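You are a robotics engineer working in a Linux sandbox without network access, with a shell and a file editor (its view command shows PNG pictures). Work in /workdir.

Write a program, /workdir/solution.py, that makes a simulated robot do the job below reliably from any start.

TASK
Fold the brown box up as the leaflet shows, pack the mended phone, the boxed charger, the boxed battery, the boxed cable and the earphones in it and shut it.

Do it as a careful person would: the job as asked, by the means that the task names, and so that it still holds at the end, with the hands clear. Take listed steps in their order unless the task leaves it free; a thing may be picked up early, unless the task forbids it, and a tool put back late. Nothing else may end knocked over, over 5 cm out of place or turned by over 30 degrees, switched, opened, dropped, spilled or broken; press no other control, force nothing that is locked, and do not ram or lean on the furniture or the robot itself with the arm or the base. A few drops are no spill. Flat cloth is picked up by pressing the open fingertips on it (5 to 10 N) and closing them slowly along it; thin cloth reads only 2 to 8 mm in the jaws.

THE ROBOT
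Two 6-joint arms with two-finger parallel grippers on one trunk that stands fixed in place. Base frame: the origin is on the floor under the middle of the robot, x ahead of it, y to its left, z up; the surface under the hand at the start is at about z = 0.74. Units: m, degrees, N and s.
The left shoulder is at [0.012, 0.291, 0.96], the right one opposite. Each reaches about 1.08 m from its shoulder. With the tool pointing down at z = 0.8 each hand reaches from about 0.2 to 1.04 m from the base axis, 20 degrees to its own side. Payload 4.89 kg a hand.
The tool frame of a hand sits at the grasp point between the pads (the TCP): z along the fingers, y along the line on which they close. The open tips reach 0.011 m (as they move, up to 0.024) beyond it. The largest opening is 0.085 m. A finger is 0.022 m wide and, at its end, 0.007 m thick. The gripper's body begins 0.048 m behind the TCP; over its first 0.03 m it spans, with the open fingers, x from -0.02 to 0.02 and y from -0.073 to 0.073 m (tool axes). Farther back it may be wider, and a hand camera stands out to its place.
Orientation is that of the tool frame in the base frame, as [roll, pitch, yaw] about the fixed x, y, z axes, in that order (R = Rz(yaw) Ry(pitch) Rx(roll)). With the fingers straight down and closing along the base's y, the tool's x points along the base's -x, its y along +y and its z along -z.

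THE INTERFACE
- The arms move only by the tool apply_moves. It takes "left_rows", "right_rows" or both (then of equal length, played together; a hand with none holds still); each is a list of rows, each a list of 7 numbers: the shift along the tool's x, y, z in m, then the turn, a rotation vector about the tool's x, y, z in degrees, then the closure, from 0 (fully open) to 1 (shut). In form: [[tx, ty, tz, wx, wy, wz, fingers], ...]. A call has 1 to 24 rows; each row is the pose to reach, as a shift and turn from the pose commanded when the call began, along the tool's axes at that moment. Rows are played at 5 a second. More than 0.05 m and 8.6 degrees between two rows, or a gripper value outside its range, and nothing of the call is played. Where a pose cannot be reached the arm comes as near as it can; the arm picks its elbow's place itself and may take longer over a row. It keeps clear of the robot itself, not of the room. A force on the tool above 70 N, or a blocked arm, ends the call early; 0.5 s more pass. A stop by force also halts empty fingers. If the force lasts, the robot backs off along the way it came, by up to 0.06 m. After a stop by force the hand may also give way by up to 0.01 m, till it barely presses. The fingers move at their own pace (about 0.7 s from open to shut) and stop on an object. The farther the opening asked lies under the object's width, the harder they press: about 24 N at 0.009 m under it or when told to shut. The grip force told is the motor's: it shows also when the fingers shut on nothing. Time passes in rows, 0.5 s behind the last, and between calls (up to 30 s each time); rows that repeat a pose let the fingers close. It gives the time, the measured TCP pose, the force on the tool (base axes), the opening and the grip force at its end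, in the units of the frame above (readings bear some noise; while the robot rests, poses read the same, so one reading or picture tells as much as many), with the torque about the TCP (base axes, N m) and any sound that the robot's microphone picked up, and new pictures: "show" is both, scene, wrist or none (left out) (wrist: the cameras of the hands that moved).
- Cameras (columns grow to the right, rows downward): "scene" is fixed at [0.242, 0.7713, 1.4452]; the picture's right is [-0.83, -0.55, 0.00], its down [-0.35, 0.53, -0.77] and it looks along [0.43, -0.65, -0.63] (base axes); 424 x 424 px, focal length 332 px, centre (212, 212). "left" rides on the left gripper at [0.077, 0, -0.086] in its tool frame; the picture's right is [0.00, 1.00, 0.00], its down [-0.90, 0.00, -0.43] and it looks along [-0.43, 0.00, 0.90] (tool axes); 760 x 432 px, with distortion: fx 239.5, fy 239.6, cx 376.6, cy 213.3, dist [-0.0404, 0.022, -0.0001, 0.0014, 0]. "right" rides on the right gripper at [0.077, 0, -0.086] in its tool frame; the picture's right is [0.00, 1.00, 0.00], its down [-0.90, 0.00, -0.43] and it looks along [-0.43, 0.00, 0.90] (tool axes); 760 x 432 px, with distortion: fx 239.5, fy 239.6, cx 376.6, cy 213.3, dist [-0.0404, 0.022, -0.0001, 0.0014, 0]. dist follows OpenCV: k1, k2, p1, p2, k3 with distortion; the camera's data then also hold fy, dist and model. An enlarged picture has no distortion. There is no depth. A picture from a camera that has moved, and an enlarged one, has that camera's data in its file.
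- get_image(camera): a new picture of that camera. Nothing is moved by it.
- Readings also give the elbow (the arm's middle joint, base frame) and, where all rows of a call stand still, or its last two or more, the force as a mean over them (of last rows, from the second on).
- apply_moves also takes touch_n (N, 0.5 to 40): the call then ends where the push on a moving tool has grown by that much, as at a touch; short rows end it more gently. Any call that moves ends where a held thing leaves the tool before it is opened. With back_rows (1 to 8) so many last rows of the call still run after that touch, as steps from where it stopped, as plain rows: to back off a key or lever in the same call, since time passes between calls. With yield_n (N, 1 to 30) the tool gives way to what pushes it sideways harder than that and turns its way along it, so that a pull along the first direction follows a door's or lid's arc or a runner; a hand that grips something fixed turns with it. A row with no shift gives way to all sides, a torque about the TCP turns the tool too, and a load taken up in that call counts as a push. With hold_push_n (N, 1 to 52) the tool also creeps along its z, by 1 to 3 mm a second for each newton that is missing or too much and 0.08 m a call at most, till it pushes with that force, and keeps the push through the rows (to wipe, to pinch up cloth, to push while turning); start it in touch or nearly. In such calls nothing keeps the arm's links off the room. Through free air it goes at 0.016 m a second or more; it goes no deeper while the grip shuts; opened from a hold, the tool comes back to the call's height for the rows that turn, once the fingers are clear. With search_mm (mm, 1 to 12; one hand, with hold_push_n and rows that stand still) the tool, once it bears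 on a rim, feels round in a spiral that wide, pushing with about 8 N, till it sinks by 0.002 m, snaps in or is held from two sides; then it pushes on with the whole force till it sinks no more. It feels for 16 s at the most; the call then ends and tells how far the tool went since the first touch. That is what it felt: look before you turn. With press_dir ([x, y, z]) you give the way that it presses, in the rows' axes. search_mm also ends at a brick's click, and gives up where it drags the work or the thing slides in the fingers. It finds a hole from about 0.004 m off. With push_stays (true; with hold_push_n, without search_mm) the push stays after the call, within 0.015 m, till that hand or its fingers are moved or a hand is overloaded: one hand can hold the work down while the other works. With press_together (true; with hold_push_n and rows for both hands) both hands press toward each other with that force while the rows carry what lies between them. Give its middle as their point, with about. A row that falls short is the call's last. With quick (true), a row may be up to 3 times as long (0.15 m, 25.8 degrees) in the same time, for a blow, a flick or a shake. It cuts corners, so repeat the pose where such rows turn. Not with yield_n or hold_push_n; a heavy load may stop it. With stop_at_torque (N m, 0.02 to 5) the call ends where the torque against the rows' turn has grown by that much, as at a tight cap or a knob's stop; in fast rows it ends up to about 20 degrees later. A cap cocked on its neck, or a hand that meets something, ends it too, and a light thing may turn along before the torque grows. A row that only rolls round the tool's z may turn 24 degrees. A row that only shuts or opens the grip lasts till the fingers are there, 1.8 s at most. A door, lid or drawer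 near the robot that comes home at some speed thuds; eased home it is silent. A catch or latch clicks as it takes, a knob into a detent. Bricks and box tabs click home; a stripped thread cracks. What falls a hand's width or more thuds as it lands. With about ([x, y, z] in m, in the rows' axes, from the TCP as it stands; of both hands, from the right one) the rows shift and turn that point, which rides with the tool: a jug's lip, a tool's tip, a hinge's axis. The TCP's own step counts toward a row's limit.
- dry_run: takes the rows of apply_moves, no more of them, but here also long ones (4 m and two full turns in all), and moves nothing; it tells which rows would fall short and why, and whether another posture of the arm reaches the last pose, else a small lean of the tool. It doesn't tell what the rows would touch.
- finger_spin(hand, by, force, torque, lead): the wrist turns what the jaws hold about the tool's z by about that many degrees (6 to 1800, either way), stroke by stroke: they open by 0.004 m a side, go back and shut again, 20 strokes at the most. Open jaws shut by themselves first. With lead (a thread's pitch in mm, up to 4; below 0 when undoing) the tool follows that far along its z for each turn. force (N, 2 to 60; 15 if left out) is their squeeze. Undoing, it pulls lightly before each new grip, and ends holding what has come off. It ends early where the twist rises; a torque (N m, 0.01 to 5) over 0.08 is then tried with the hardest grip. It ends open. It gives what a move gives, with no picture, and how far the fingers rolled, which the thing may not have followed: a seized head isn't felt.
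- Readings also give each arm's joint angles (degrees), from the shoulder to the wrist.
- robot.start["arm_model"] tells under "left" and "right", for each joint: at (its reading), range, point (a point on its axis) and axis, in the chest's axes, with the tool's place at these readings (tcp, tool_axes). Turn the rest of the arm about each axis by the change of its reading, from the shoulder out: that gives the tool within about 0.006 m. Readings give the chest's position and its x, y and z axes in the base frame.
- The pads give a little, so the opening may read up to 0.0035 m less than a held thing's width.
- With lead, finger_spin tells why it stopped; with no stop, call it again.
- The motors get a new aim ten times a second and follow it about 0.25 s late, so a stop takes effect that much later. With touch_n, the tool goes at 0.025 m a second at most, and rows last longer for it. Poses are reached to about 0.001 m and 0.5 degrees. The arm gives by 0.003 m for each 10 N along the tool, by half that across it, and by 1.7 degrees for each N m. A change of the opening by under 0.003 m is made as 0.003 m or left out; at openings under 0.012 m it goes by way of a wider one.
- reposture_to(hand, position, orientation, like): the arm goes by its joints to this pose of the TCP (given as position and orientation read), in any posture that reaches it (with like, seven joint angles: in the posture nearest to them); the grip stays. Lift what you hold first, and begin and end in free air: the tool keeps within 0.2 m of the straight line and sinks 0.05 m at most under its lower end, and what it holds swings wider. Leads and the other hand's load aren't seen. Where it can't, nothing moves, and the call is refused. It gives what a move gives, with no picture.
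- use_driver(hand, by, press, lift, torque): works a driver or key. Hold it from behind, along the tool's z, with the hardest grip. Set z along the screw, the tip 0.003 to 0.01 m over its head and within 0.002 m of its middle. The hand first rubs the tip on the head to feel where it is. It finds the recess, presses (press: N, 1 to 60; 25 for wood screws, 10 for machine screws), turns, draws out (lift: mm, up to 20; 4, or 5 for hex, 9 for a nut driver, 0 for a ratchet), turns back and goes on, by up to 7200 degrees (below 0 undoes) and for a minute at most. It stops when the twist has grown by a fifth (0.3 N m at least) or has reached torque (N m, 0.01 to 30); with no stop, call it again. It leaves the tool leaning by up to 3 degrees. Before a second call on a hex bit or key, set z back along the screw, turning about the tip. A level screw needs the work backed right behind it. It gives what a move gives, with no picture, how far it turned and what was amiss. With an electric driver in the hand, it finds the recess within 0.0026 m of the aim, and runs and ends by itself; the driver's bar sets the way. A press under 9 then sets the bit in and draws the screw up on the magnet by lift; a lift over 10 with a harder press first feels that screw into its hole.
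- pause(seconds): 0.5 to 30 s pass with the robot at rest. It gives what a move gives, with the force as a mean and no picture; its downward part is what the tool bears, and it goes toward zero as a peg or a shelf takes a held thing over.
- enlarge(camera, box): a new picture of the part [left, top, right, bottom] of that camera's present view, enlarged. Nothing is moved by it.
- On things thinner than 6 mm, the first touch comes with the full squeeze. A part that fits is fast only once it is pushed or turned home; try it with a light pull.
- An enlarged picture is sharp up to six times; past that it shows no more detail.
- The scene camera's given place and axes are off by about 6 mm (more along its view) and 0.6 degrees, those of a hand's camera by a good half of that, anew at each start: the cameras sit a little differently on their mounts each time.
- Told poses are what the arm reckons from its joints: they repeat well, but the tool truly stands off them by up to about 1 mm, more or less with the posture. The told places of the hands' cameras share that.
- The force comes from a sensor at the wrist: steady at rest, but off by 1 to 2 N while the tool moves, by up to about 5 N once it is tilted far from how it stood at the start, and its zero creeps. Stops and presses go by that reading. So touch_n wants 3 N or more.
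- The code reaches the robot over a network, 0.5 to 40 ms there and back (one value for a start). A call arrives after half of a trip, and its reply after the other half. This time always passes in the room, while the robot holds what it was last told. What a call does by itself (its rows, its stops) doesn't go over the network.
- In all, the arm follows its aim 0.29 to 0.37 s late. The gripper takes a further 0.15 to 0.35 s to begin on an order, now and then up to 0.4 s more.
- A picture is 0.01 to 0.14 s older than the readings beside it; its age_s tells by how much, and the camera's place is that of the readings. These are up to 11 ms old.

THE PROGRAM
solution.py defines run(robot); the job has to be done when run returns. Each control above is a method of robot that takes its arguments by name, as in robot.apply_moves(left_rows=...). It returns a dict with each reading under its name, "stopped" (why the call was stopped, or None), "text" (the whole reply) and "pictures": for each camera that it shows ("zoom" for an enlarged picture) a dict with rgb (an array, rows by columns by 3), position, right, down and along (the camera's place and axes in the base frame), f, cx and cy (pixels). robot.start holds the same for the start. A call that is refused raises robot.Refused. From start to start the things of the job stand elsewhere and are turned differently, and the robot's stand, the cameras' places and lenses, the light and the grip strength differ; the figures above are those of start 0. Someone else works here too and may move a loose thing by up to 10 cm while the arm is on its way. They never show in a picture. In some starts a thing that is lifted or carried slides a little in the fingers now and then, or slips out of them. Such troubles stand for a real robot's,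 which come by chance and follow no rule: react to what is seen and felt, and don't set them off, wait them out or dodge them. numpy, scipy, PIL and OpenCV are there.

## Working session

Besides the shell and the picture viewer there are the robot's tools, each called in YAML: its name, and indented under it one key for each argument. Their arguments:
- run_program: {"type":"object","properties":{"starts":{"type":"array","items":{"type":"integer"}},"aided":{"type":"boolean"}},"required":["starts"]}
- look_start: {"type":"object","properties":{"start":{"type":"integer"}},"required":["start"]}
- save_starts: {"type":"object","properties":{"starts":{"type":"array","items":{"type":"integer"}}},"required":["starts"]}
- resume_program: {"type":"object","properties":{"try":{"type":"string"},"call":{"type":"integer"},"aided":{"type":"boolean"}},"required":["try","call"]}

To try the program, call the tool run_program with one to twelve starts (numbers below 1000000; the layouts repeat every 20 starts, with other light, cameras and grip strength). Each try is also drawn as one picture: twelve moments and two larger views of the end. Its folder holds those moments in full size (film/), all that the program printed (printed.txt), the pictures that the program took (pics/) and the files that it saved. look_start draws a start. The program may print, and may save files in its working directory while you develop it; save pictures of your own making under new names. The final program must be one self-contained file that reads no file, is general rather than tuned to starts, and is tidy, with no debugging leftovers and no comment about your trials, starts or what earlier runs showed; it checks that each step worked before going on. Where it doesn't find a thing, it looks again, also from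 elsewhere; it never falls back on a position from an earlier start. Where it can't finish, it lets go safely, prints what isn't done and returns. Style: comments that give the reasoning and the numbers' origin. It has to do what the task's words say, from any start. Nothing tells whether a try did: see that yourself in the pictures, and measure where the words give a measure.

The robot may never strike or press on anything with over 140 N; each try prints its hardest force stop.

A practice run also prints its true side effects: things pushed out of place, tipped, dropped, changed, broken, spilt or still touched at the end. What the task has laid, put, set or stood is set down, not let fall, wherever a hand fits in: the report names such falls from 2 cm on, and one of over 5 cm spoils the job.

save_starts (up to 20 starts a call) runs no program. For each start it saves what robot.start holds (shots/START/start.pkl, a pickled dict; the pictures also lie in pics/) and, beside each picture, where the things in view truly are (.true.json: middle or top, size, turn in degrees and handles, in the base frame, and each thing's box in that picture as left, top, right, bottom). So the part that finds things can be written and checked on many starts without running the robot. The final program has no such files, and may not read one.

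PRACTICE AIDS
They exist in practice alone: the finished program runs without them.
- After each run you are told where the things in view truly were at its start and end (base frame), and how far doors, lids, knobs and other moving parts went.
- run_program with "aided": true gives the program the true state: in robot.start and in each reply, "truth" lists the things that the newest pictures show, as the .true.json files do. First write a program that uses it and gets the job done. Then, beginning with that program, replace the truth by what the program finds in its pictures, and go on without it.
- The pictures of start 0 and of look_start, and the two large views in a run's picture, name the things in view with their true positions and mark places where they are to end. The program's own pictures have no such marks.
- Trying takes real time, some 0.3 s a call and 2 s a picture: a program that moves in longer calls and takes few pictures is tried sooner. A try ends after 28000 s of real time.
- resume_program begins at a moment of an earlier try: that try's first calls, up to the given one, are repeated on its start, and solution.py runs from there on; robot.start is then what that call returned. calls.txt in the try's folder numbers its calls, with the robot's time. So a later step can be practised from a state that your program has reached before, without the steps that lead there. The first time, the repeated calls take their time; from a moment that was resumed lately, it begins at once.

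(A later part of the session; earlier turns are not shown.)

```bash
cd /workdir && wc -l src/*.py && ls && ls dev | head -100 && cat src/k_job.py src/z_run.py dev/r3.py
```

```text
    69 src/a_head.py
    84 src/b_arm.py
   132 src/c_card.py
   247 src/d_view.py
   153 src/e_room.py
   155 src/f_things.py
   135 src/g_rig.py
   459 src/h_steps.py
   324 src/i_plan.py
   499 src/k_job.py
    13 src/z_run.py
  2270 total
__pycache__
dev
overview.py
pics
runs
shots
solution.py
src
src_bak_0740
src_bak_0935
start0
_blob.py
cache
core.py
e1.py
e10.py
e11.py
e12.py
e13.py
e14.py
e15.py
e16.py
e17.py
e18.py
e19.py
e2.py
e3.py
e4.py
e5.py
e6.py
e7.py
e8.py
e9.py
ed.py
geom.py
hook.py
lib.py
lib0.py
mk.sh
ortho.py
prim.py
r1.py
r2.py
r3.py
res.py
res2.py
s1.py
s3.py
s4.py
s5.py
sheet.py
show.py
t1.py
t10.py
t11.py
t12.py
t13.py
t14.py
t15.py
t16.py
t2.py
t20.py
t21.py
t22.py
t23.py
t24.py
t25.py
t26.py
t27.py
t3.py
t30.py
t31.py
t32.py
t33.py
t34.py
t35.py
t36.py
t37.py
t38.py
t4.py
t40.py
t41.py
t5.py
t6.py
t7.py
t8.py
t9.py
tops.py
tr.py
tt.sh
x1.py
x2.py
x3.py
x4.py
x5.py
x6.py
# ---------------------------------------------------------------------------------------------- the job

class Job:
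    """Looks, plans, acts and checks, step by step."""

    def __init__(self, robot):
        self.rig = Rig(robot)
        self.planner = Planner(self.rig.arms, Bench())
        self.box = Box.flat(0.6, 0, 0)   # only the middle of the first search
        self.pinned = None               # the hand that pins the box down, and how
        self.seen_by = None              # the hand whose camera has seen the box since it was pinned
        self.stages = leaflet()          # the steps that are still to be made
        self.failed = defaultdict(list)  # for each step the plans that came to nothing
        self.things = {}                 # where each thing was last seen

    # ---- getting about

    def way(self, hand, goal, **options):
        return self.planner.route(hand, self.rig.at[hand], goal, self.rig.balls(OTHER[hand]), self.box, **options)

    def travel(self, hand, goal, load=None, insist=True):
        """Take a hand to a pose. With insist the other arm gives way if need be, unless it is holding the box."""
        other = OTHER[hand]
        path = self.way(hand, goal, load=load)
        if path is None and insist and not self.pinned:
            hulls = self.rig.arms[hand].hull([self.rig.at[hand], goal])[0]
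            self.travel(other, self.planner.rest(other, self.box, hulls), insist=False)
            path = self.way(hand, goal, load=load)
        if path is None:
            raise Failed(f'there is no free way for the {hand} hand')
        self.rig.move(hand, *path, rest=1)

    def pins(self, hand):
        return bool(self.pinned) and self.pinned[0] == hand

    def unpin(self):
        """The working hand goes first, since its arm may lie over the other."""
        if self.pinned:
            hand = self.pinned[0]
            try:
                self.park(OTHER[hand])
            finally:
                self.pinned = None
                self.rise(hand)

    def park(self, hand):
        if self.pins(hand):
            self.unpin()
        rest = self.planner.rest(hand, self.box, self.rig.balls(OTHER[hand])[None] if self.pinned else None)
        if np.linalg.norm(rest.p - self.rig.at[hand].p) > 0.08:
            self.travel(hand, rest)

    def rise(self, hand):
        """Let go of whatever card the hand has and go straight up until the fingertips are over the walls."""
        rig = self.rig
        if self.pins(hand):
            return
        if 0.5 < rig.width(hand) < 20 and rig.at[hand].w < rig.width(hand):
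            rig.grip(hand, 32)
        low = TABLE + 0.105 - rig.at[hand].p[2]
        if low > 0:
            rig.play({hand: [raised(rig.at[hand], low)]}, 0.015, rest=1)

    def look(self, hand, eye, target, points, roll=None, views=()):
        """A picture of the points from near eye, but not from where the given views were taken.

        If the hand can get to no such place, it looks from where it is.
        """
        rig = self.rig
        rolling = (rig.arms[hand].roll(*rig.at[hand][:2]), 1500) if roll is None else (roll, 150)
        poses = self.planner.viewpoints(hand, rig.balls(OTHER[hand]), self.box, eye, target, points, *rolling,
                                        [view.place[0] for view in views])
        for pose, effort in [(pose, 0) for pose in poses[:12]] + [(pose, 300) for pose in poses[:16:4]]:
            path = self.way(hand, pose, effort=effort)
            if path and not rig.play({hand: path}, rest=1):
                break
        return rig.view(hand)

    # ---- the first look round

    def find_blank(self):
        """Search the start pictures for the blank, then new ones from wherever the hands can look."""
        rig = self.rig
        views = [rig.view(camera, picture) for camera, picture in rig.robot.start['pictures'].items()]
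        for hand, way in ((None, 0), ('left', 30), ('right', -30), ('left', -10), ('right', 10)):
            if hand:
                target = rig.arms[hand].base * [1, 1, 0] + 0.6 * heading(way) + Z * TABLE
                views += [self.look(hand, target - 0.25 * heading(way) + 0.4 * Z, target, target[None])]
                self.park(hand)
                views += [rig.view('scene')]
            guesses = search_box(views, self.box, 0.6, range(0, 360, 5))
            box, _ = max((fit_box(views, guess) for guess in guesses), key=lambda fit: fit[1])
            box, share = fit_box(views, box, calibrate=True)
            if share > 0.6:
                self.box = box
                return views
        raise Failed('the flat box was not found')

    def locate(self, views, box, creases=()):
        """The box fitted to the views; if it is not where it was, it is searched for in a hand's breadth round it."""
        fits = [fit_box(views, box, creases)]
        if fits[0][1] < 0.7:
            fits += [fit_box(views, guess, creases)
                     for guess in search_box(views, box, 0.16, box['yaw'] + np.arange(-45, 46, 5))]
        return max(fits, key=lambda fit: fit[1])

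    def box_has_moved(self, views):
        """Take the box's new place if these views show it more than their own error of 1 cm from the old."""
        box, share = self.locate(views, self.box)
        if share < 0.6 or moved(box, self.box) < 0.01:
            return False
        self.things.update({name: thing._replace(foot=box.world(self.box.local(thing.foot)),
                                                 yaw=thing.yaw + box['yaw'] - self.box['yaw'])
                            for name, thing in self.things.items() if thing.packed(self.box)})
        self.box = box
        return True

    def calibrate(self, hand):
        """Find the error of a hand camera's mount: turned about, it shifts the blank the other way."""
        for _ in range(3):
            middle, rim = self.box.world([50, 0, 0]), self.box.rim()
            home = unit((self.rig.arms[hand].base - middle) * [1, 1, 0])
            views = [self.look(hand, middle + back * home + height * Z, middle, rim, roll)
                     for back, height, roll in ((0.16, 0.33, 0), (0.03, 0.29, 110), (0.03, 0.29, -110))]
            self.box = self.locate(views[-1:], self.box)[0]
            for _ in range(2):
                self.box = fit_box(views, self.box, calibrate=True)[0]
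            # Had the blank been moved between the pictures, each would put it somewhere else.
            singles = [fit_box([view], self.box) for view in views]
            if all(share > 0.6 and moved(box, self.box) < 0.002 for box, share in singles):
                return views
            self.rig.mounts[hand] = np.zeros(6)
        raise Failed(f'the pictures of the {hand} camera do not agree')

    def look_beyond(self, hand, bearing):
        """Two pictures 4 cm apart of what stands behind or beside the blank; shut fingers hide less of it."""
        middle = self.box.world([50, 0, 0])
        home = unit((self.rig.arms[hand].base - middle) * [1, 1, 0])
        eye, back = middle + 0.18 * home + 0.33 * Z, turn(Z, bearing) @ home
        pair = []
        for shift in np.outer((-0.02, 0.02), np.cross(Z, back)):
            self.travel(hand, aimed(eye + shift, eye + shift - 0.38 * back - 0.33 * Z, back)._replace(w=0.0))
            self.rig.wait(1)
            pair.append(self.rig.view(hand))
        return pair

    def survey(self):
        """Find the blank, set the hand cameras right on it, and map what the arms have to keep clear of."""
        views = self.find_blank()
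        pairs = [self.look_beyond('left', bearing) for bearing in (0, 45)]
        views += [pair[0] for pair in pairs] + self.calibrate('left')
        self.park('left')
        self.planner.room = Room(views, pairs, self.box)
        anchors = self.calibrate('right')
        mat = self.planner.room.mat
        views += anchors
        views += [self.look('right', (mat.mean(0) + self.box.world([0, 0, 0])) / 2 + 0.36 * Z, mat.mean(0), mat)]
        self.park('right')
        views.append(self.rig.view('scene'))
        fit_box(anchors + views[-1:], self.box, calibrate=True)
        self.planner.room = Room(views, pairs, self.box)

    # ---- folding

    def inspect(self, hand, step, before=None):
        """Look where the box lies. After a try at the step, with the box as it was before, read its creases too.

        One silhouette fits a panel at more than one angle, so the creases take two viewpoints.
        """
        creases = step.creases if before else []
        wanted = np.isin(RIM_PANEL, [list(PANELS).index(name) for name in step.creases])
        points = np.vstack([self.box.rim()[::4], self.box.rim()[wanted], self.box.but(step.result).rim()[wanted]])
        for up in (0, 70, 150):
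            views, box = [], self.box
            for aside in ([-60, -40], [60, 40]) if before else ([-up, 0],):
                views.append(self.look(hand, box.world(np.add(step.eye, [*aside, up])), box.world(step.focus),
                                       points, views=views))
            box, share = self.locate(views, box, creases)
            if before:
                starts = [{name: state[name] for name in creases}
                          for state in (self.box, before, step.result, *step.mishaps)]
                box, share = self.locate(views, read_creases(views, box.but(starts[0]), creases, starts), creases)
            if share > 0.6:
                self.box = box
                return
        raise Failed('the box is not to be seen')

    def pin(self, hand, pin):
        """Press a fingertip on the box. 30 N holds it against the edge preloads, which are up to 16 N."""
        rig = self.rig
        self.travel(hand, pinning(self.box, pin, 75))
        rig.touch(hand, pinning(self.box, pin, 14), 5, 0.005) or rig.touch(hand, pinning(self.box, pin, -3))
        if rig.measured(hand).p[2] > pinning(self.box, pin, 14).p[2]:
            raise Failed('the finger that was to hold the box came down on something else')
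        rig.push(hand, -Z, 30, 12)
        self.pinned = hand, pin

    def attempt(self, step, plan):
        """One try at a step: pin the box, have the working hand look for itself, and go."""
        rig, hand, other = self.rig, plan.hand, OTHER[plan.hand]
        if not (self.pins(other) and self.pinned[1] is plan.pin and rig.force(other)[2] > 15
                and np.linalg.norm(rig.measured(other).p - pinning(self.box, plan.pin).p) < 0.012):
            self.unpin()
            self.park(hand)
            self.pin(other, plan.pin)
            self.seen_by = None
        if self.seen_by != hand:
            before = self.box
            self.inspect(hand, step)
            if moved(before, self.box) > 0.008:
                raise Failed('the box has been moved')
        self.travel(hand, step.keys(self.box, plan.variant)[0])
        step.do(self, hand, plan.variant)

    def make(self, todo, later):
        """Make the steps of a stage, the one with most room first, each until a picture shows it done."""
        tries = 0
        while todo:
            plans = [(self.planner.plan(step, self.box, self.pinned, self.failed[step.name]), step) for step in todo]
            plan, step = max(plans, key=lambda entry: entry[0].score if entry[0] else -1)
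            tries += 1
            if tries > 5:
                raise Failed(f'the {step.name} would not fold')
            if plan is None or (plan.score < 0.004 and tries == 1):
                self.relocate(todo, later)
                continue
            before = self.box
            try:
                self.attempt(step, plan)
            except Failed as trouble:
                print(f'{step.name}: {trouble}')
                if self.pinned:
                    self.rise(plan.hand)
                else:
                    self.withdraw()
            self.inspect(plan.hand, step, before)
            self.seen_by = plan.hand
            if step.done(self.box):
                # Edges that lie on card are read less well than the step sets them.
                self.box = self.box.but({name: np.clip(self.box[name], angle - 8, angle + 8)
                                         for name, angle in step.result.items()})
                todo.remove(step)
                tries = 0
            else:
                self.failed[step.name].append(plan)

    def relocate(self, steps, later):
        """Slide the box to where there is room for these steps, and if possible for the later ones too."""
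        self.withdraw()
        find = self.planner.relocation
        for goal in find(self.box, steps + later, 0.12) or find(self.box, steps, 0.6) or find(self.box, steps, 0.6, 0):
            found = self.planner.slide(self.box, goal)
            if found is None:
                return
            self.park(OTHER[found[0]])
            self.slide(*found, goal)
            self.rise(found[0])
            self.inspect(found[0], steps[0])
            self.seen_by = found[0]

    def slide(self, hand, poses, goal):
        """Take the box along, by a side that stands up or else under the open fingertips."""
        rig = self.rig
        if self.box.handles():
            self.travel(hand, raised(poses[0], 0.06)._replace(w=40.0))
            if rig.touch(hand, poses[0]._replace(w=40.0), 5, 0.005):
                return
            rig.grip(hand, 0)
            rig.play({hand: poses[1:]}, 0.008, rest=2)
            rig.grip(hand, 40)
        else:
            self.travel(hand, raised(poses[0], 0.06))
            rig.touch(hand, raised(poses[0], -0.008), 4, 0.004)
            rig.play({hand: [rig.at[hand]]}, rest=5, hold_push_n=12)
            rig.play({hand: [raised(pose, (rig.at[hand].p - pose.p)[2]) for pose in poses[1:]]}, 0.005, rest=3, hold_push_n=12)
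        self.box = goal

    def fold(self):
        while self.stages:
            self.make(self.stages[0], [step for steps in self.stages[1:] for step in steps] + [Shut()])
            del self.stages[0]
        # Where both hands can shut the box, either can also pack it; and it is best moved while it is empty.
        if not self.planner.workable(Shut(), self.box):
            self.relocate([Shut()], [])

    # ---- packing

    def spot(self, view, near, reach, names, least=CLEARLY):
        """Note where these things lie if the view shows them near a point; returns the names of those that it does."""
        finder = Finder(view, self.box, self.planner.room)
        found = [finder.find(name, near, reach) for name in names]
        found = {thing.name: thing for thing, gain in found if gain > least}
        self.things.update(found)
        return list(found)

    def overlook(self, target, reach, height):
        """A picture of the bench round a point, by the hand that is nearer."""
        hand = min(HANDS, key=lambda hand: np.linalg.norm(self.rig.arms[hand].base - target))
        self.park(OTHER[hand])
        return self.look(hand, target + Z * height, target,
                         np.array([target + reach * heading(way) for way in range(0, 360, 30)] + [target]))

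    def search(self, name):
        """Look for a thing, and note the others on the way: where it was, on the mat, in the tray, and all round."""
        mat, tray = self.planner.room.mat.mean(0), self.box.world([0, 0, 0])
        places = [self.things[name].foot] if name in self.things else []
        places += [mat, tray, (mat + tray) / 2] + [mat + 0.16 * heading(way) for way in (45, 225, 135, 315)]
        faint = []
        for place, height in zip(places, itertools.cycle((0.27, 0.32))):
            view = self.overlook(place, 0.13, height)
            if np.linalg.norm(place - tray) < 0.1:
                self.box_has_moved([view])
            if name in self.spot(view, place, 0.24, KINDS):
                return
            faint.append(Finder(view, self.box, self.planner.room).find(name, place, 0.24))
        # Chance patterns differ from view to view, so the faint finding that most views agree on is taken.
        faint = [(thing, gain) for thing, gain in faint if gain > FAINTLY]
        support = [sum(gain for other, gain in faint if np.linalg.norm(other.foot - thing.foot) < 0.01) for thing, _ in faint]
        if not faint or max(support) < 2 * FAINTLY:
            raise Failed(f'the {name} was not found')
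        self.things[name] = faint[np.argmax(support)][0]

    def plan_transfer(self, name, held=None):
        waiting = {hand: self.rig.arms[hand].hull([self.planner.rest(hand, self.box)])[0][0] for hand in HANDS}
        others = [thing for thing in self.things.values() if thing.name != name]
        plan = self.planner.transfer(self.things[name], others, self.box, waiting, held)
        if plan is None:
            raise Failed('no hand has room for it')
        return plan

    def make_room(self, name):
        """If a thing has come to lie close beside the box or under its lid, slide the box away from it."""
        thing = self.things[name]
        if thing.foot[2] != TABLE + CARD / 1000 and np.linalg.norm((self.box.rim() - thing.foot)[:, :2], axis=1).min() < 0.09:
            self.planner.room.keep_clear(thing.foot, 0.09)
            self.relocate([Shut()], [])

    def holds(self, name, plan):
        """The pads give, so a held thing reads up to 3.5 mm narrow; a carton gives a little more."""
        return -7 < self.rig.width(plan.hand) - self.things[name].size[plan.hold[0]] < 3

    def pick(self, name, plan):
        """Take a last look from just over the thing, since it may have been moved, then grip it and lift it."""
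        rig, hand, seen = self.rig, plan.hand, self.things[name]
        self.park(OTHER[hand])
        self.travel(hand, raised(seen.gripped(plan.hold, plan.spare, plan.tilt), CARRY))
        if not self.spot(rig.view(hand), seen.foot, 0.04, [name], FAINTLY if seen.foot[2] == TABLE else CLEARLY):
            raise Failed('it is no longer where it was')
        thing = self.things[name]
        if np.linalg.norm(thing.corners() - seen.corners(), axis=1).max() > 0.015:
            raise Failed('it lies differently from how it was seen')
        pose = thing.gripped(plan.hold, plan.spare, plan.tilt)
        rig.move(hand, raised(pose, 0.045), step=0.015)
        if rig.touch(hand, raised(pose, 0.006), 4, 0.004) or rig.touch(hand, pose, 4) and rig.measured(hand).p[2] > pose.p[2] + 0.005:
            raise Failed('the fingers came down on something')
        # Cartons get the least squeeze that the jaws have; the phone is heavier and can take more.
        rig.grip(hand, thing.size[plan.hold[0]] - (9 if thing.size[0] > 100 else 5))
        if not self.holds(name, plan):
            raise Failed('the fingers did not close on it as they should')
        rig.move(hand, raised(rig.at[hand], 0.015), step=0.004, rest=2)
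        rig.move(hand, raised(pose, CARRY)._replace(w=rig.at[hand].w), step=0.012)
        if not self.holds(name, plan):
            raise Failed('it slipped out')

    def set_down(self, hand, pose, allowed):
        """Lower the held thing until it touches, and let go if that is within allowed (m) over the pose."""
        rig = self.rig
        closed = pose._replace(w=rig.at[hand].w)
        touched = rig.touch(hand, raised(closed, 0.009), 3, 0.004) or rig.touch(hand, raised(closed, -0.009), 3)
        high = rig.measured(hand).p[2] - pose.p[2]
        if touched and high < allowed:
            rig.grip(hand, pose.w)
        rig.move(hand, raised(rig.at[hand], CARRY - high), step=0.012, rest=1)
        return touched and high < allowed

    def place(self, name, plan):
        rig, hand, thing = self.rig, plan.hand, self.things[name]
        grip = thing.gripped(plan.hold, 0)
        load = (thing.sole() - grip.p) @ grip.R
        for allowed in (0.008, 0.008, 0.016, 0.016):
            self.travel(hand, raised(thing.put(self.box, plan.slot).gripped(plan.hold, 0), CARRY)._replace(w=rig.at[hand].w), load)
            if not self.holds(name, plan):
                raise Failed('it slipped out')
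            # The box is loose as well, so the hand looks at it once more before it goes in.
            if self.box_has_moved([rig.view(hand), rig.view('scene')]):
                plan = self.plan_transfer(name, (hand, plan.hold))
                continue
            goal = thing.put(self.box, plan.slot)
            if self.set_down(hand, goal.gripped(plan.hold, 8), allowed):
                self.things[name] = goal
                return goal
        raise Failed('it would not go down into the tray')

    def put_back(self, name, plan):
        """After a failure: set the thing down where it came from if it is still held, and open the hand."""
        rig, hand = self.rig, plan.hand
        home = self.things[name].gripped(plan.hold, plan.spare, plan.tilt)
        if self.holds(name, plan) and rig.at[hand].w < rig.width(hand):
            self.rise(hand)
            self.travel(hand, raised(home, CARRY)._replace(w=rig.at[hand].w))
            self.set_down(hand, home, CARRY)
        if rig.at[hand].p[2] < TABLE + 0.06:
            rig.grip(hand, min(max(rig.width(hand) + 8, rig.at[hand].w), OPEN))
        self.rise(hand)

    def bring(self, name):
        """Pack one thing. Whatever goes wrong, it is looked for again and taken from where it then lies."""
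        for attempt in range(7):
            if attempt or name not in self.things:
                self.search(name)
            plan = None
            try:
                plan = self.plan_transfer(name)
                self.pick(name, plan)
                goal = self.place(name, plan)
                if self.spot(self.rig.view(plan.hand), goal.foot, 0.03, [name]) and self.things[name].packed(self.box):
                    return
                self.search(name)
                if self.things[name].packed(self.box):
                    return
            except Failed as trouble:
                print(f'{name}: {trouble}')
                if plan:
                    self.put_back(name, plan)
                elif attempt:
                    self.make_room(name)
                    break
        raise Failed(f'the {name} could not be packed')

    def unpacked(self):
        """The things that two pictures of the tray do not show lying well inside it."""
        tray, names = self.box.world([0, 0, 0]), list(KINDS)
        for aside in ([-30, 0, 0], [-50, 50, 0]):
            view = self.overlook(self.box.world(aside), 0.13, 0.3)
            self.box_has_moved([view])
            seen = self.spot(view, tray, 0.14, names)
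            names = [name for name in names if name not in seen or not self.things[name].packed(self.box)]
            if not names:
                break
        return names

    def pack(self):
        names = list(KINDS)
        for _ in range(3):
            for name in names:
                try:
                    self.bring(name)
                except Failed as trouble:
                    print(trouble)
            names = self.unpacked()
            if not names:
                return
        raise Failed('not in the box: ' + ', '.join(names))

    # ---- shutting

    def shut(self):
        rig, step = self.rig, Shut()
        for tries in itertools.count():
            hand, R = self.planner.pressing(step, self.box)
            self.park(OTHER[hand])
            # Seen from low down on the near side, a lid that gapes by a few millimetres stands out against the bench.
            step.eye = (0, 240 * np.sign(self.box.local(rig.arms[hand].base)[1]), 200)
            self.inspect(hand, step, self.box)
            if step.done(self.box):
                return
            if tries == 6:
                raise Failed('the lid does not stay shut')
            try:
                if self.box['lid'] > 55:
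                    first = self.box['lid'] - 14
                    self.travel(hand, step.press(self.box, R, first))
                    rig.play({hand: [step.press(self.box, R, lid) for lid in np.linspace(first, 91.5, 12)[1:]]},
                             rest=2, touch_n=15)
                    rig.wait(7)
                    self.rise(hand)
                    self.box = self.box.but(step.result)
                    continue
                self.park(hand)
                plan = self.planner.plan(step, self.box, failed=self.failed[step.name])
                if plan is None:
                    self.relocate([step], [])
                    continue
                self.failed[step.name].append(plan)   # counts only if the lid is still open after this
                for hand, pose in step.keys(self.box, plan.variant)[0].items():
                    self.travel(hand, pose, insist=False)
                step.carry(self, plan.variant)
            except Failed as trouble:
                print(f'lid: {trouble}')

    def withdraw(self):
        """Both hands let go of the card and go to their waiting places."""
        for action, hand in itertools.product((self.rise, self.park), HANDS):
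            try:
                action(hand)
            except Failed as trouble:
                print(trouble)


def run(robot):
    job = Job(robot)
    todo = [('finding the box', job.survey), ('folding it', job.fold), ('packing it', job.pack), ('shutting it', job.shut)]
    setbacks = 0
    while todo and setbacks < 3:
        try:
            todo[0][1]()
            del todo[0]
        except Failed as trouble:
            print(f'{todo[0][0]}: {trouble}')
            setbacks += 1
        job.withdraw()
    print('Not done: ' + ', '.join(name for name, _ in todo) if todo else 'The box is folded, packed and shut.')
def main(job):
    todo = [('finding the box', job.survey), ('folding it', job.fold), ('packing it', job.pack), ('shutting it', job.shut)]
    todo=todo[FROM:]; setbacks = 0
    while todo and setbacks < 3:
        try:
            print(todo[0][0],mark(job)); todo[0][1]()
            del todo[0]
        except Failed as trouble:
            print(f'{todo[0][0]}: {trouble}')
            setbacks += 1
        job.withdraw()
    print('Not done: ' + ', '.join(name for name, _ in todo) if todo else 'The box is folded, packed and shut.')
FROM=0
def run(robot):
    global FROM
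    if 'BLOB' in globals():
        job=restore(robot,BLOB,CALL); FROM=globals().get('STAGE') or (1 if job.stages else 2)
    else: job=Job(robot)
    try: main(job)
    finally: save()
```

```bash
cd /workdir && cat src/f_things.py
```

```text
# ---------------------------------------------------------------------------------------------- seeing the things

# Colours are measured against the bare bench: log(red / green), log(blue / green), and the least and the most of
# log(brightness), which runs from shade to full light.
BENCH, ON_MAT = (0, 0, -0.7, 0.1), (-0.02, 0.05, -1.6, -0.85)
BROWN, SHADED = (0.14, -0.2, -0.9, -0.1), (0.21, -0.3, -1.7, -0.7)
WHITE, DARK = (-0.02, 0.06, -0.1, 0.4), (0, 0.05, -1.7, -0.8)

# Size in mm, and the prints on top, each as its x and y spans (shares of the size) and its colour, painted in turn.
Kind = namedtuple('Kind', 'size flank prints')


def carton(size, colour, stripe):
    """A coloured carton with its name across the top and the brand in a stripe; lettering blurs to a mixed colour."""
    red, blue, dim, bright = colour
    mixed = (0.55 * red, 0.55 * blue, -0.85, -0.25) if stripe is DARK else (0.3 * red, 0.3 * blue, -0.3, 0.3)
    name = (0.85 * red, 0.85 * blue, dim - 0.4, bright + 0.1)
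    return Kind(size, (red, blue, dim - 0.7, bright - 0.15), [
        ((-0.5, 0.5), (-0.5, 0.5), colour), ((-0.42, 0.42), (-0.2, 0.05), name),
        ((-0.5, 0.5), (0.2, 0.5), stripe), ((-0.34, 0.34), (0.26, 0.43), mixed)])


KINDS = {   # in the task's order
    'mended phone': Kind((104, 43, 16), (-0.55, 0.63, -1.6, -0.5), [
        ((-0.5, 0.5), (-0.5, 0.5), (-0.55, 0.63, -1.0, -0.3)), ((0.05, 0.43), (-0.39, 0.39), (0, 0.05, -2, 0.5))]),
    'boxed charger': carton((56, 42, 24), (-0.06, -0.26, -0.25, 0.2), DARK),
    'boxed battery': carton((56, 40, 16), (0.38, -0.68, -0.55, -0.1), DARK),
    'boxed cable': carton((52, 38, 19), WHITE, DARK),
    'earphones': carton((44, 40, 19), (0.33, 0.55, -0.55, 0.0), WHITE),
}


class Thing(namedtuple('Thing', 'name foot yaw')):
    """One of the things to pack: the middle of its underside and the heading of its length."""

    @property
    def size(self):
        return np.array(KINDS[self.name].size)

    @property
    def axes(self):
        return turn(Z, self.yaw)

    def world(self, points):
        return self.foot + np.asarray(points) @ self.axes.T / 1000

    def corners(self):
        return self.world(self.size * list(itertools.product((-0.5, 0.5), (-0.5, 0.5), (0, 1))))

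    def distance(self, points):
        beyond = abs((points - self.foot) @ self.axes - Z * self.size / 2000) - self.size / 2000
        return np.linalg.norm(np.maximum(beyond, 0), axis=-1)

    def sole(self):
        """Points all over the underside."""
        return self.world(self.size * list(itertools.product(np.linspace(-0.5, 0.5, 7), np.linspace(-0.5, 0.5, 4), [0])))

    def gripped(self, hold, spare, tilt=0):
        """The hand round it, with spare mm between the pads and it.

        hold: the axis that the jaws close along and which way round, the tool's lean about that axis, and how
        high (mm) the pads' lowest corner stays over the ground. tilt leans the tool along that axis instead.
        """
        across, flip, slope, clear = hold
        jaws, w = flip * self.axes[:, across], self.size[across]
        R, corner = lean(jaws, tilt) @ lean(np.cross(Z, jaws), slope) @ upright(jaws), 11 * np.sin(np.radians(slope))
        tip = Z * (clear + abs(corner) + abs(tilt) * 0.2) - np.cross(Z, jaws) * corner
        return Pose(self.foot + (tip - R[:, 2] * tip_length(w)) / 1000, R, w + spare)

    def put(self, box, slot):
        u, v, spin = slot
        return self._replace(foot=box.world([u, v, CARD]), yaw=box['yaw'] + spin)

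    def packed(self, box):
        """Whether it lies in the tray, clear of where the flap and the wings come down."""
        u, v, _ = box.local(self.corners()).T
        return u.min() > -63 and u.max() < 77 and abs(v).max() < 102


class Finder:
    """Finds the things in one picture, each by sliding its coloured outline over the picture as seen from above."""

    def __init__(self, view, box, room):
        self.view, self.box, self.room = view, box, room
        logs = np.log(cv2.GaussianBlur(view.rgb.astype(np.float32), (0, 0), 0.7) + 6)
        card, mat = silhouette(box, view.project, view.light.shape), np.zeros(view.light.shape, np.uint8)
        fill(mat, view.project(room.mat + Z * (MAT_TOP - TABLE)))
        spots = room.spots[::2, ::2].reshape(-1, 3)
        spots = spots[(room.depth(spots) > 0.01) & (spots @ room.wall[0] > room.wall[1] + 0.01)]
        pixels = view.project(spots)
        bare = np.flatnonzero(view.read((card | mat).astype(float), pixels) == 0)
        bare = bare[np.argsort(np.linalg.norm(spots[bare] - view.place[0], axis=1))[:2500]]
        samples = np.array([view.read(logs[..., k], pixels[bare]) for k in range(3)]).T
        if len(samples) < 30:
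            raise Failed('the picture shows no bench to judge colours by')
        red, green, blue = (logs - np.median(samples[samples.sum(1) >= np.median(samples.sum(1))], 0)).transpose(2, 0, 1)
        self.reading = red - green, blue - green, (red + green + blue) / 3
        # What lies behind a thing is known but for a few pixels, which helps with the white carton above all.
        self.ground = np.min([np.where(cv2.dilate(where.astype(np.uint8), np.ones((9, 9), np.uint8)), self.unlike(colour, 0.75), 6)
                              for colour, where in ((BENCH, (card | mat) == 0), (ON_MAT, mat), (BROWN, card), (SHADED, card))], 0)

    def unlike(self, colour, spread=1.0):
        """Per pixel its squared distance from a colour, in units of that colour's spread, up to 6."""
        red, blue, light = self.reading
        hue = np.hypot(red - colour[0], blue - colour[1]) / (0.08 + 0.16 * np.hypot(*colour[:2])) / spread
        return np.minimum(hue ** 2 + ((light - np.clip(light, *colour[2:])) / 0.15) ** 2, 6)

    def level(self, point):
        """The height of what a thing lies on there: tray, mat or bench."""
        if (abs(self.box.local(point)[:2]) < (82, 112)).all():
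            return TABLE + CARD / 1000
        on_mat = cv2.pointPolygonTest(self.room.mat[:, :2].astype(np.float32), tuple(map(float, point[:2])), False) > 0
        return MAT_TOP if on_mat else TABLE

    def match(self, thing, maps, reach, cell, yaws):
        """The best place within reach (m), and its gain: by how much the thing fits its pixels better than ground."""
        kind, eye, top = KINDS[thing.name], self.view.place[0], thing.world(Z * thing.size)[2]
        half = thing.size[0] / 2000 + 0.025
        grid, stencil = Grid(thing.foot, reach + half, cell), Grid(thing.foot, half, cell)
        spots = grid.points(top)
        pixels = self.view.project(spots).astype(np.float32)
        on_bench = (self.room.depth(spots) > -0.02) & (spots @ self.room.wall[0] > self.room.wall[1])
        gains = [cv2.remap(gain, pixels, None, cv2.INTER_LINEAR) * on_bench for gain in maps]
        found = []
        for yaw in yaws:
            turned = thing._replace(yaw=yaw)
            corners = turned.corners()
            cells = stencil.cells(eye + (corners - eye) * (top - eye[2]) / (corners[:, 2:] - eye[2]))
            painted = np.zeros((stencil.size, stencil.size), np.uint8)
            fill(painted, cv2.convexHull(cells.astype(np.float32))[:, 0])
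            for k, ((x0, x1), (y0, y1), _) in enumerate(kind.prints):
                fill(painted, stencil.cells(turned.world(thing.size * [[x0, y0, 0], [x1, y0, 0], [x1, y1, 0], [x0, y1, 0]])), k + 2)
            score = sum(cv2.matchTemplate(gain, (painted == k + 1).astype(np.float32), cv2.TM_CCORR)
                        for k, gain in enumerate(gains))
            _, best, _, place = cv2.minMaxLoc(score)
            foot = np.array([*(grid.corner + cell * (np.array(place) + stencil.size // 2)), 0])
            found.append((best, best / (painted > 0).sum(), turned._replace(foot=foot + Z * self.level(foot))))
        return max(found, key=lambda entry: entry[0])[:0:-1]

    def find(self, name, near, reach):
        """The likeliest place of a thing within reach (m) of a point, and its gain."""
        kind = KINDS[name]
        maps = [(self.ground - self.unlike(colour)).astype(np.float32)
                for colour in [kind.flank] + [colour for *_, colour in kind.prints]]
        near = np.array([*near[:2], self.level(near)])
        thing, _ = self.match(Thing(name, near, 0), maps, reach, 0.002, range(0, 360, 10))
        thing, _ = self.match(thing, maps, 0.016, 0.001, thing.yaw + np.r_[-8:9:4, 172:189:4])
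        return self.match(thing, maps, 0.003, 0.0005, thing.yaw + np.arange(-3, 3.1, 1))


# A thing in full view gains 3 to 5 of the possible 6, and chance patterns up to 2. The white carton on the pale
# bench gains no more than those, so a faint finding has to do once nothing better is seen anywhere.
CLEARLY, FAINTLY = 2.4, 1.2
```

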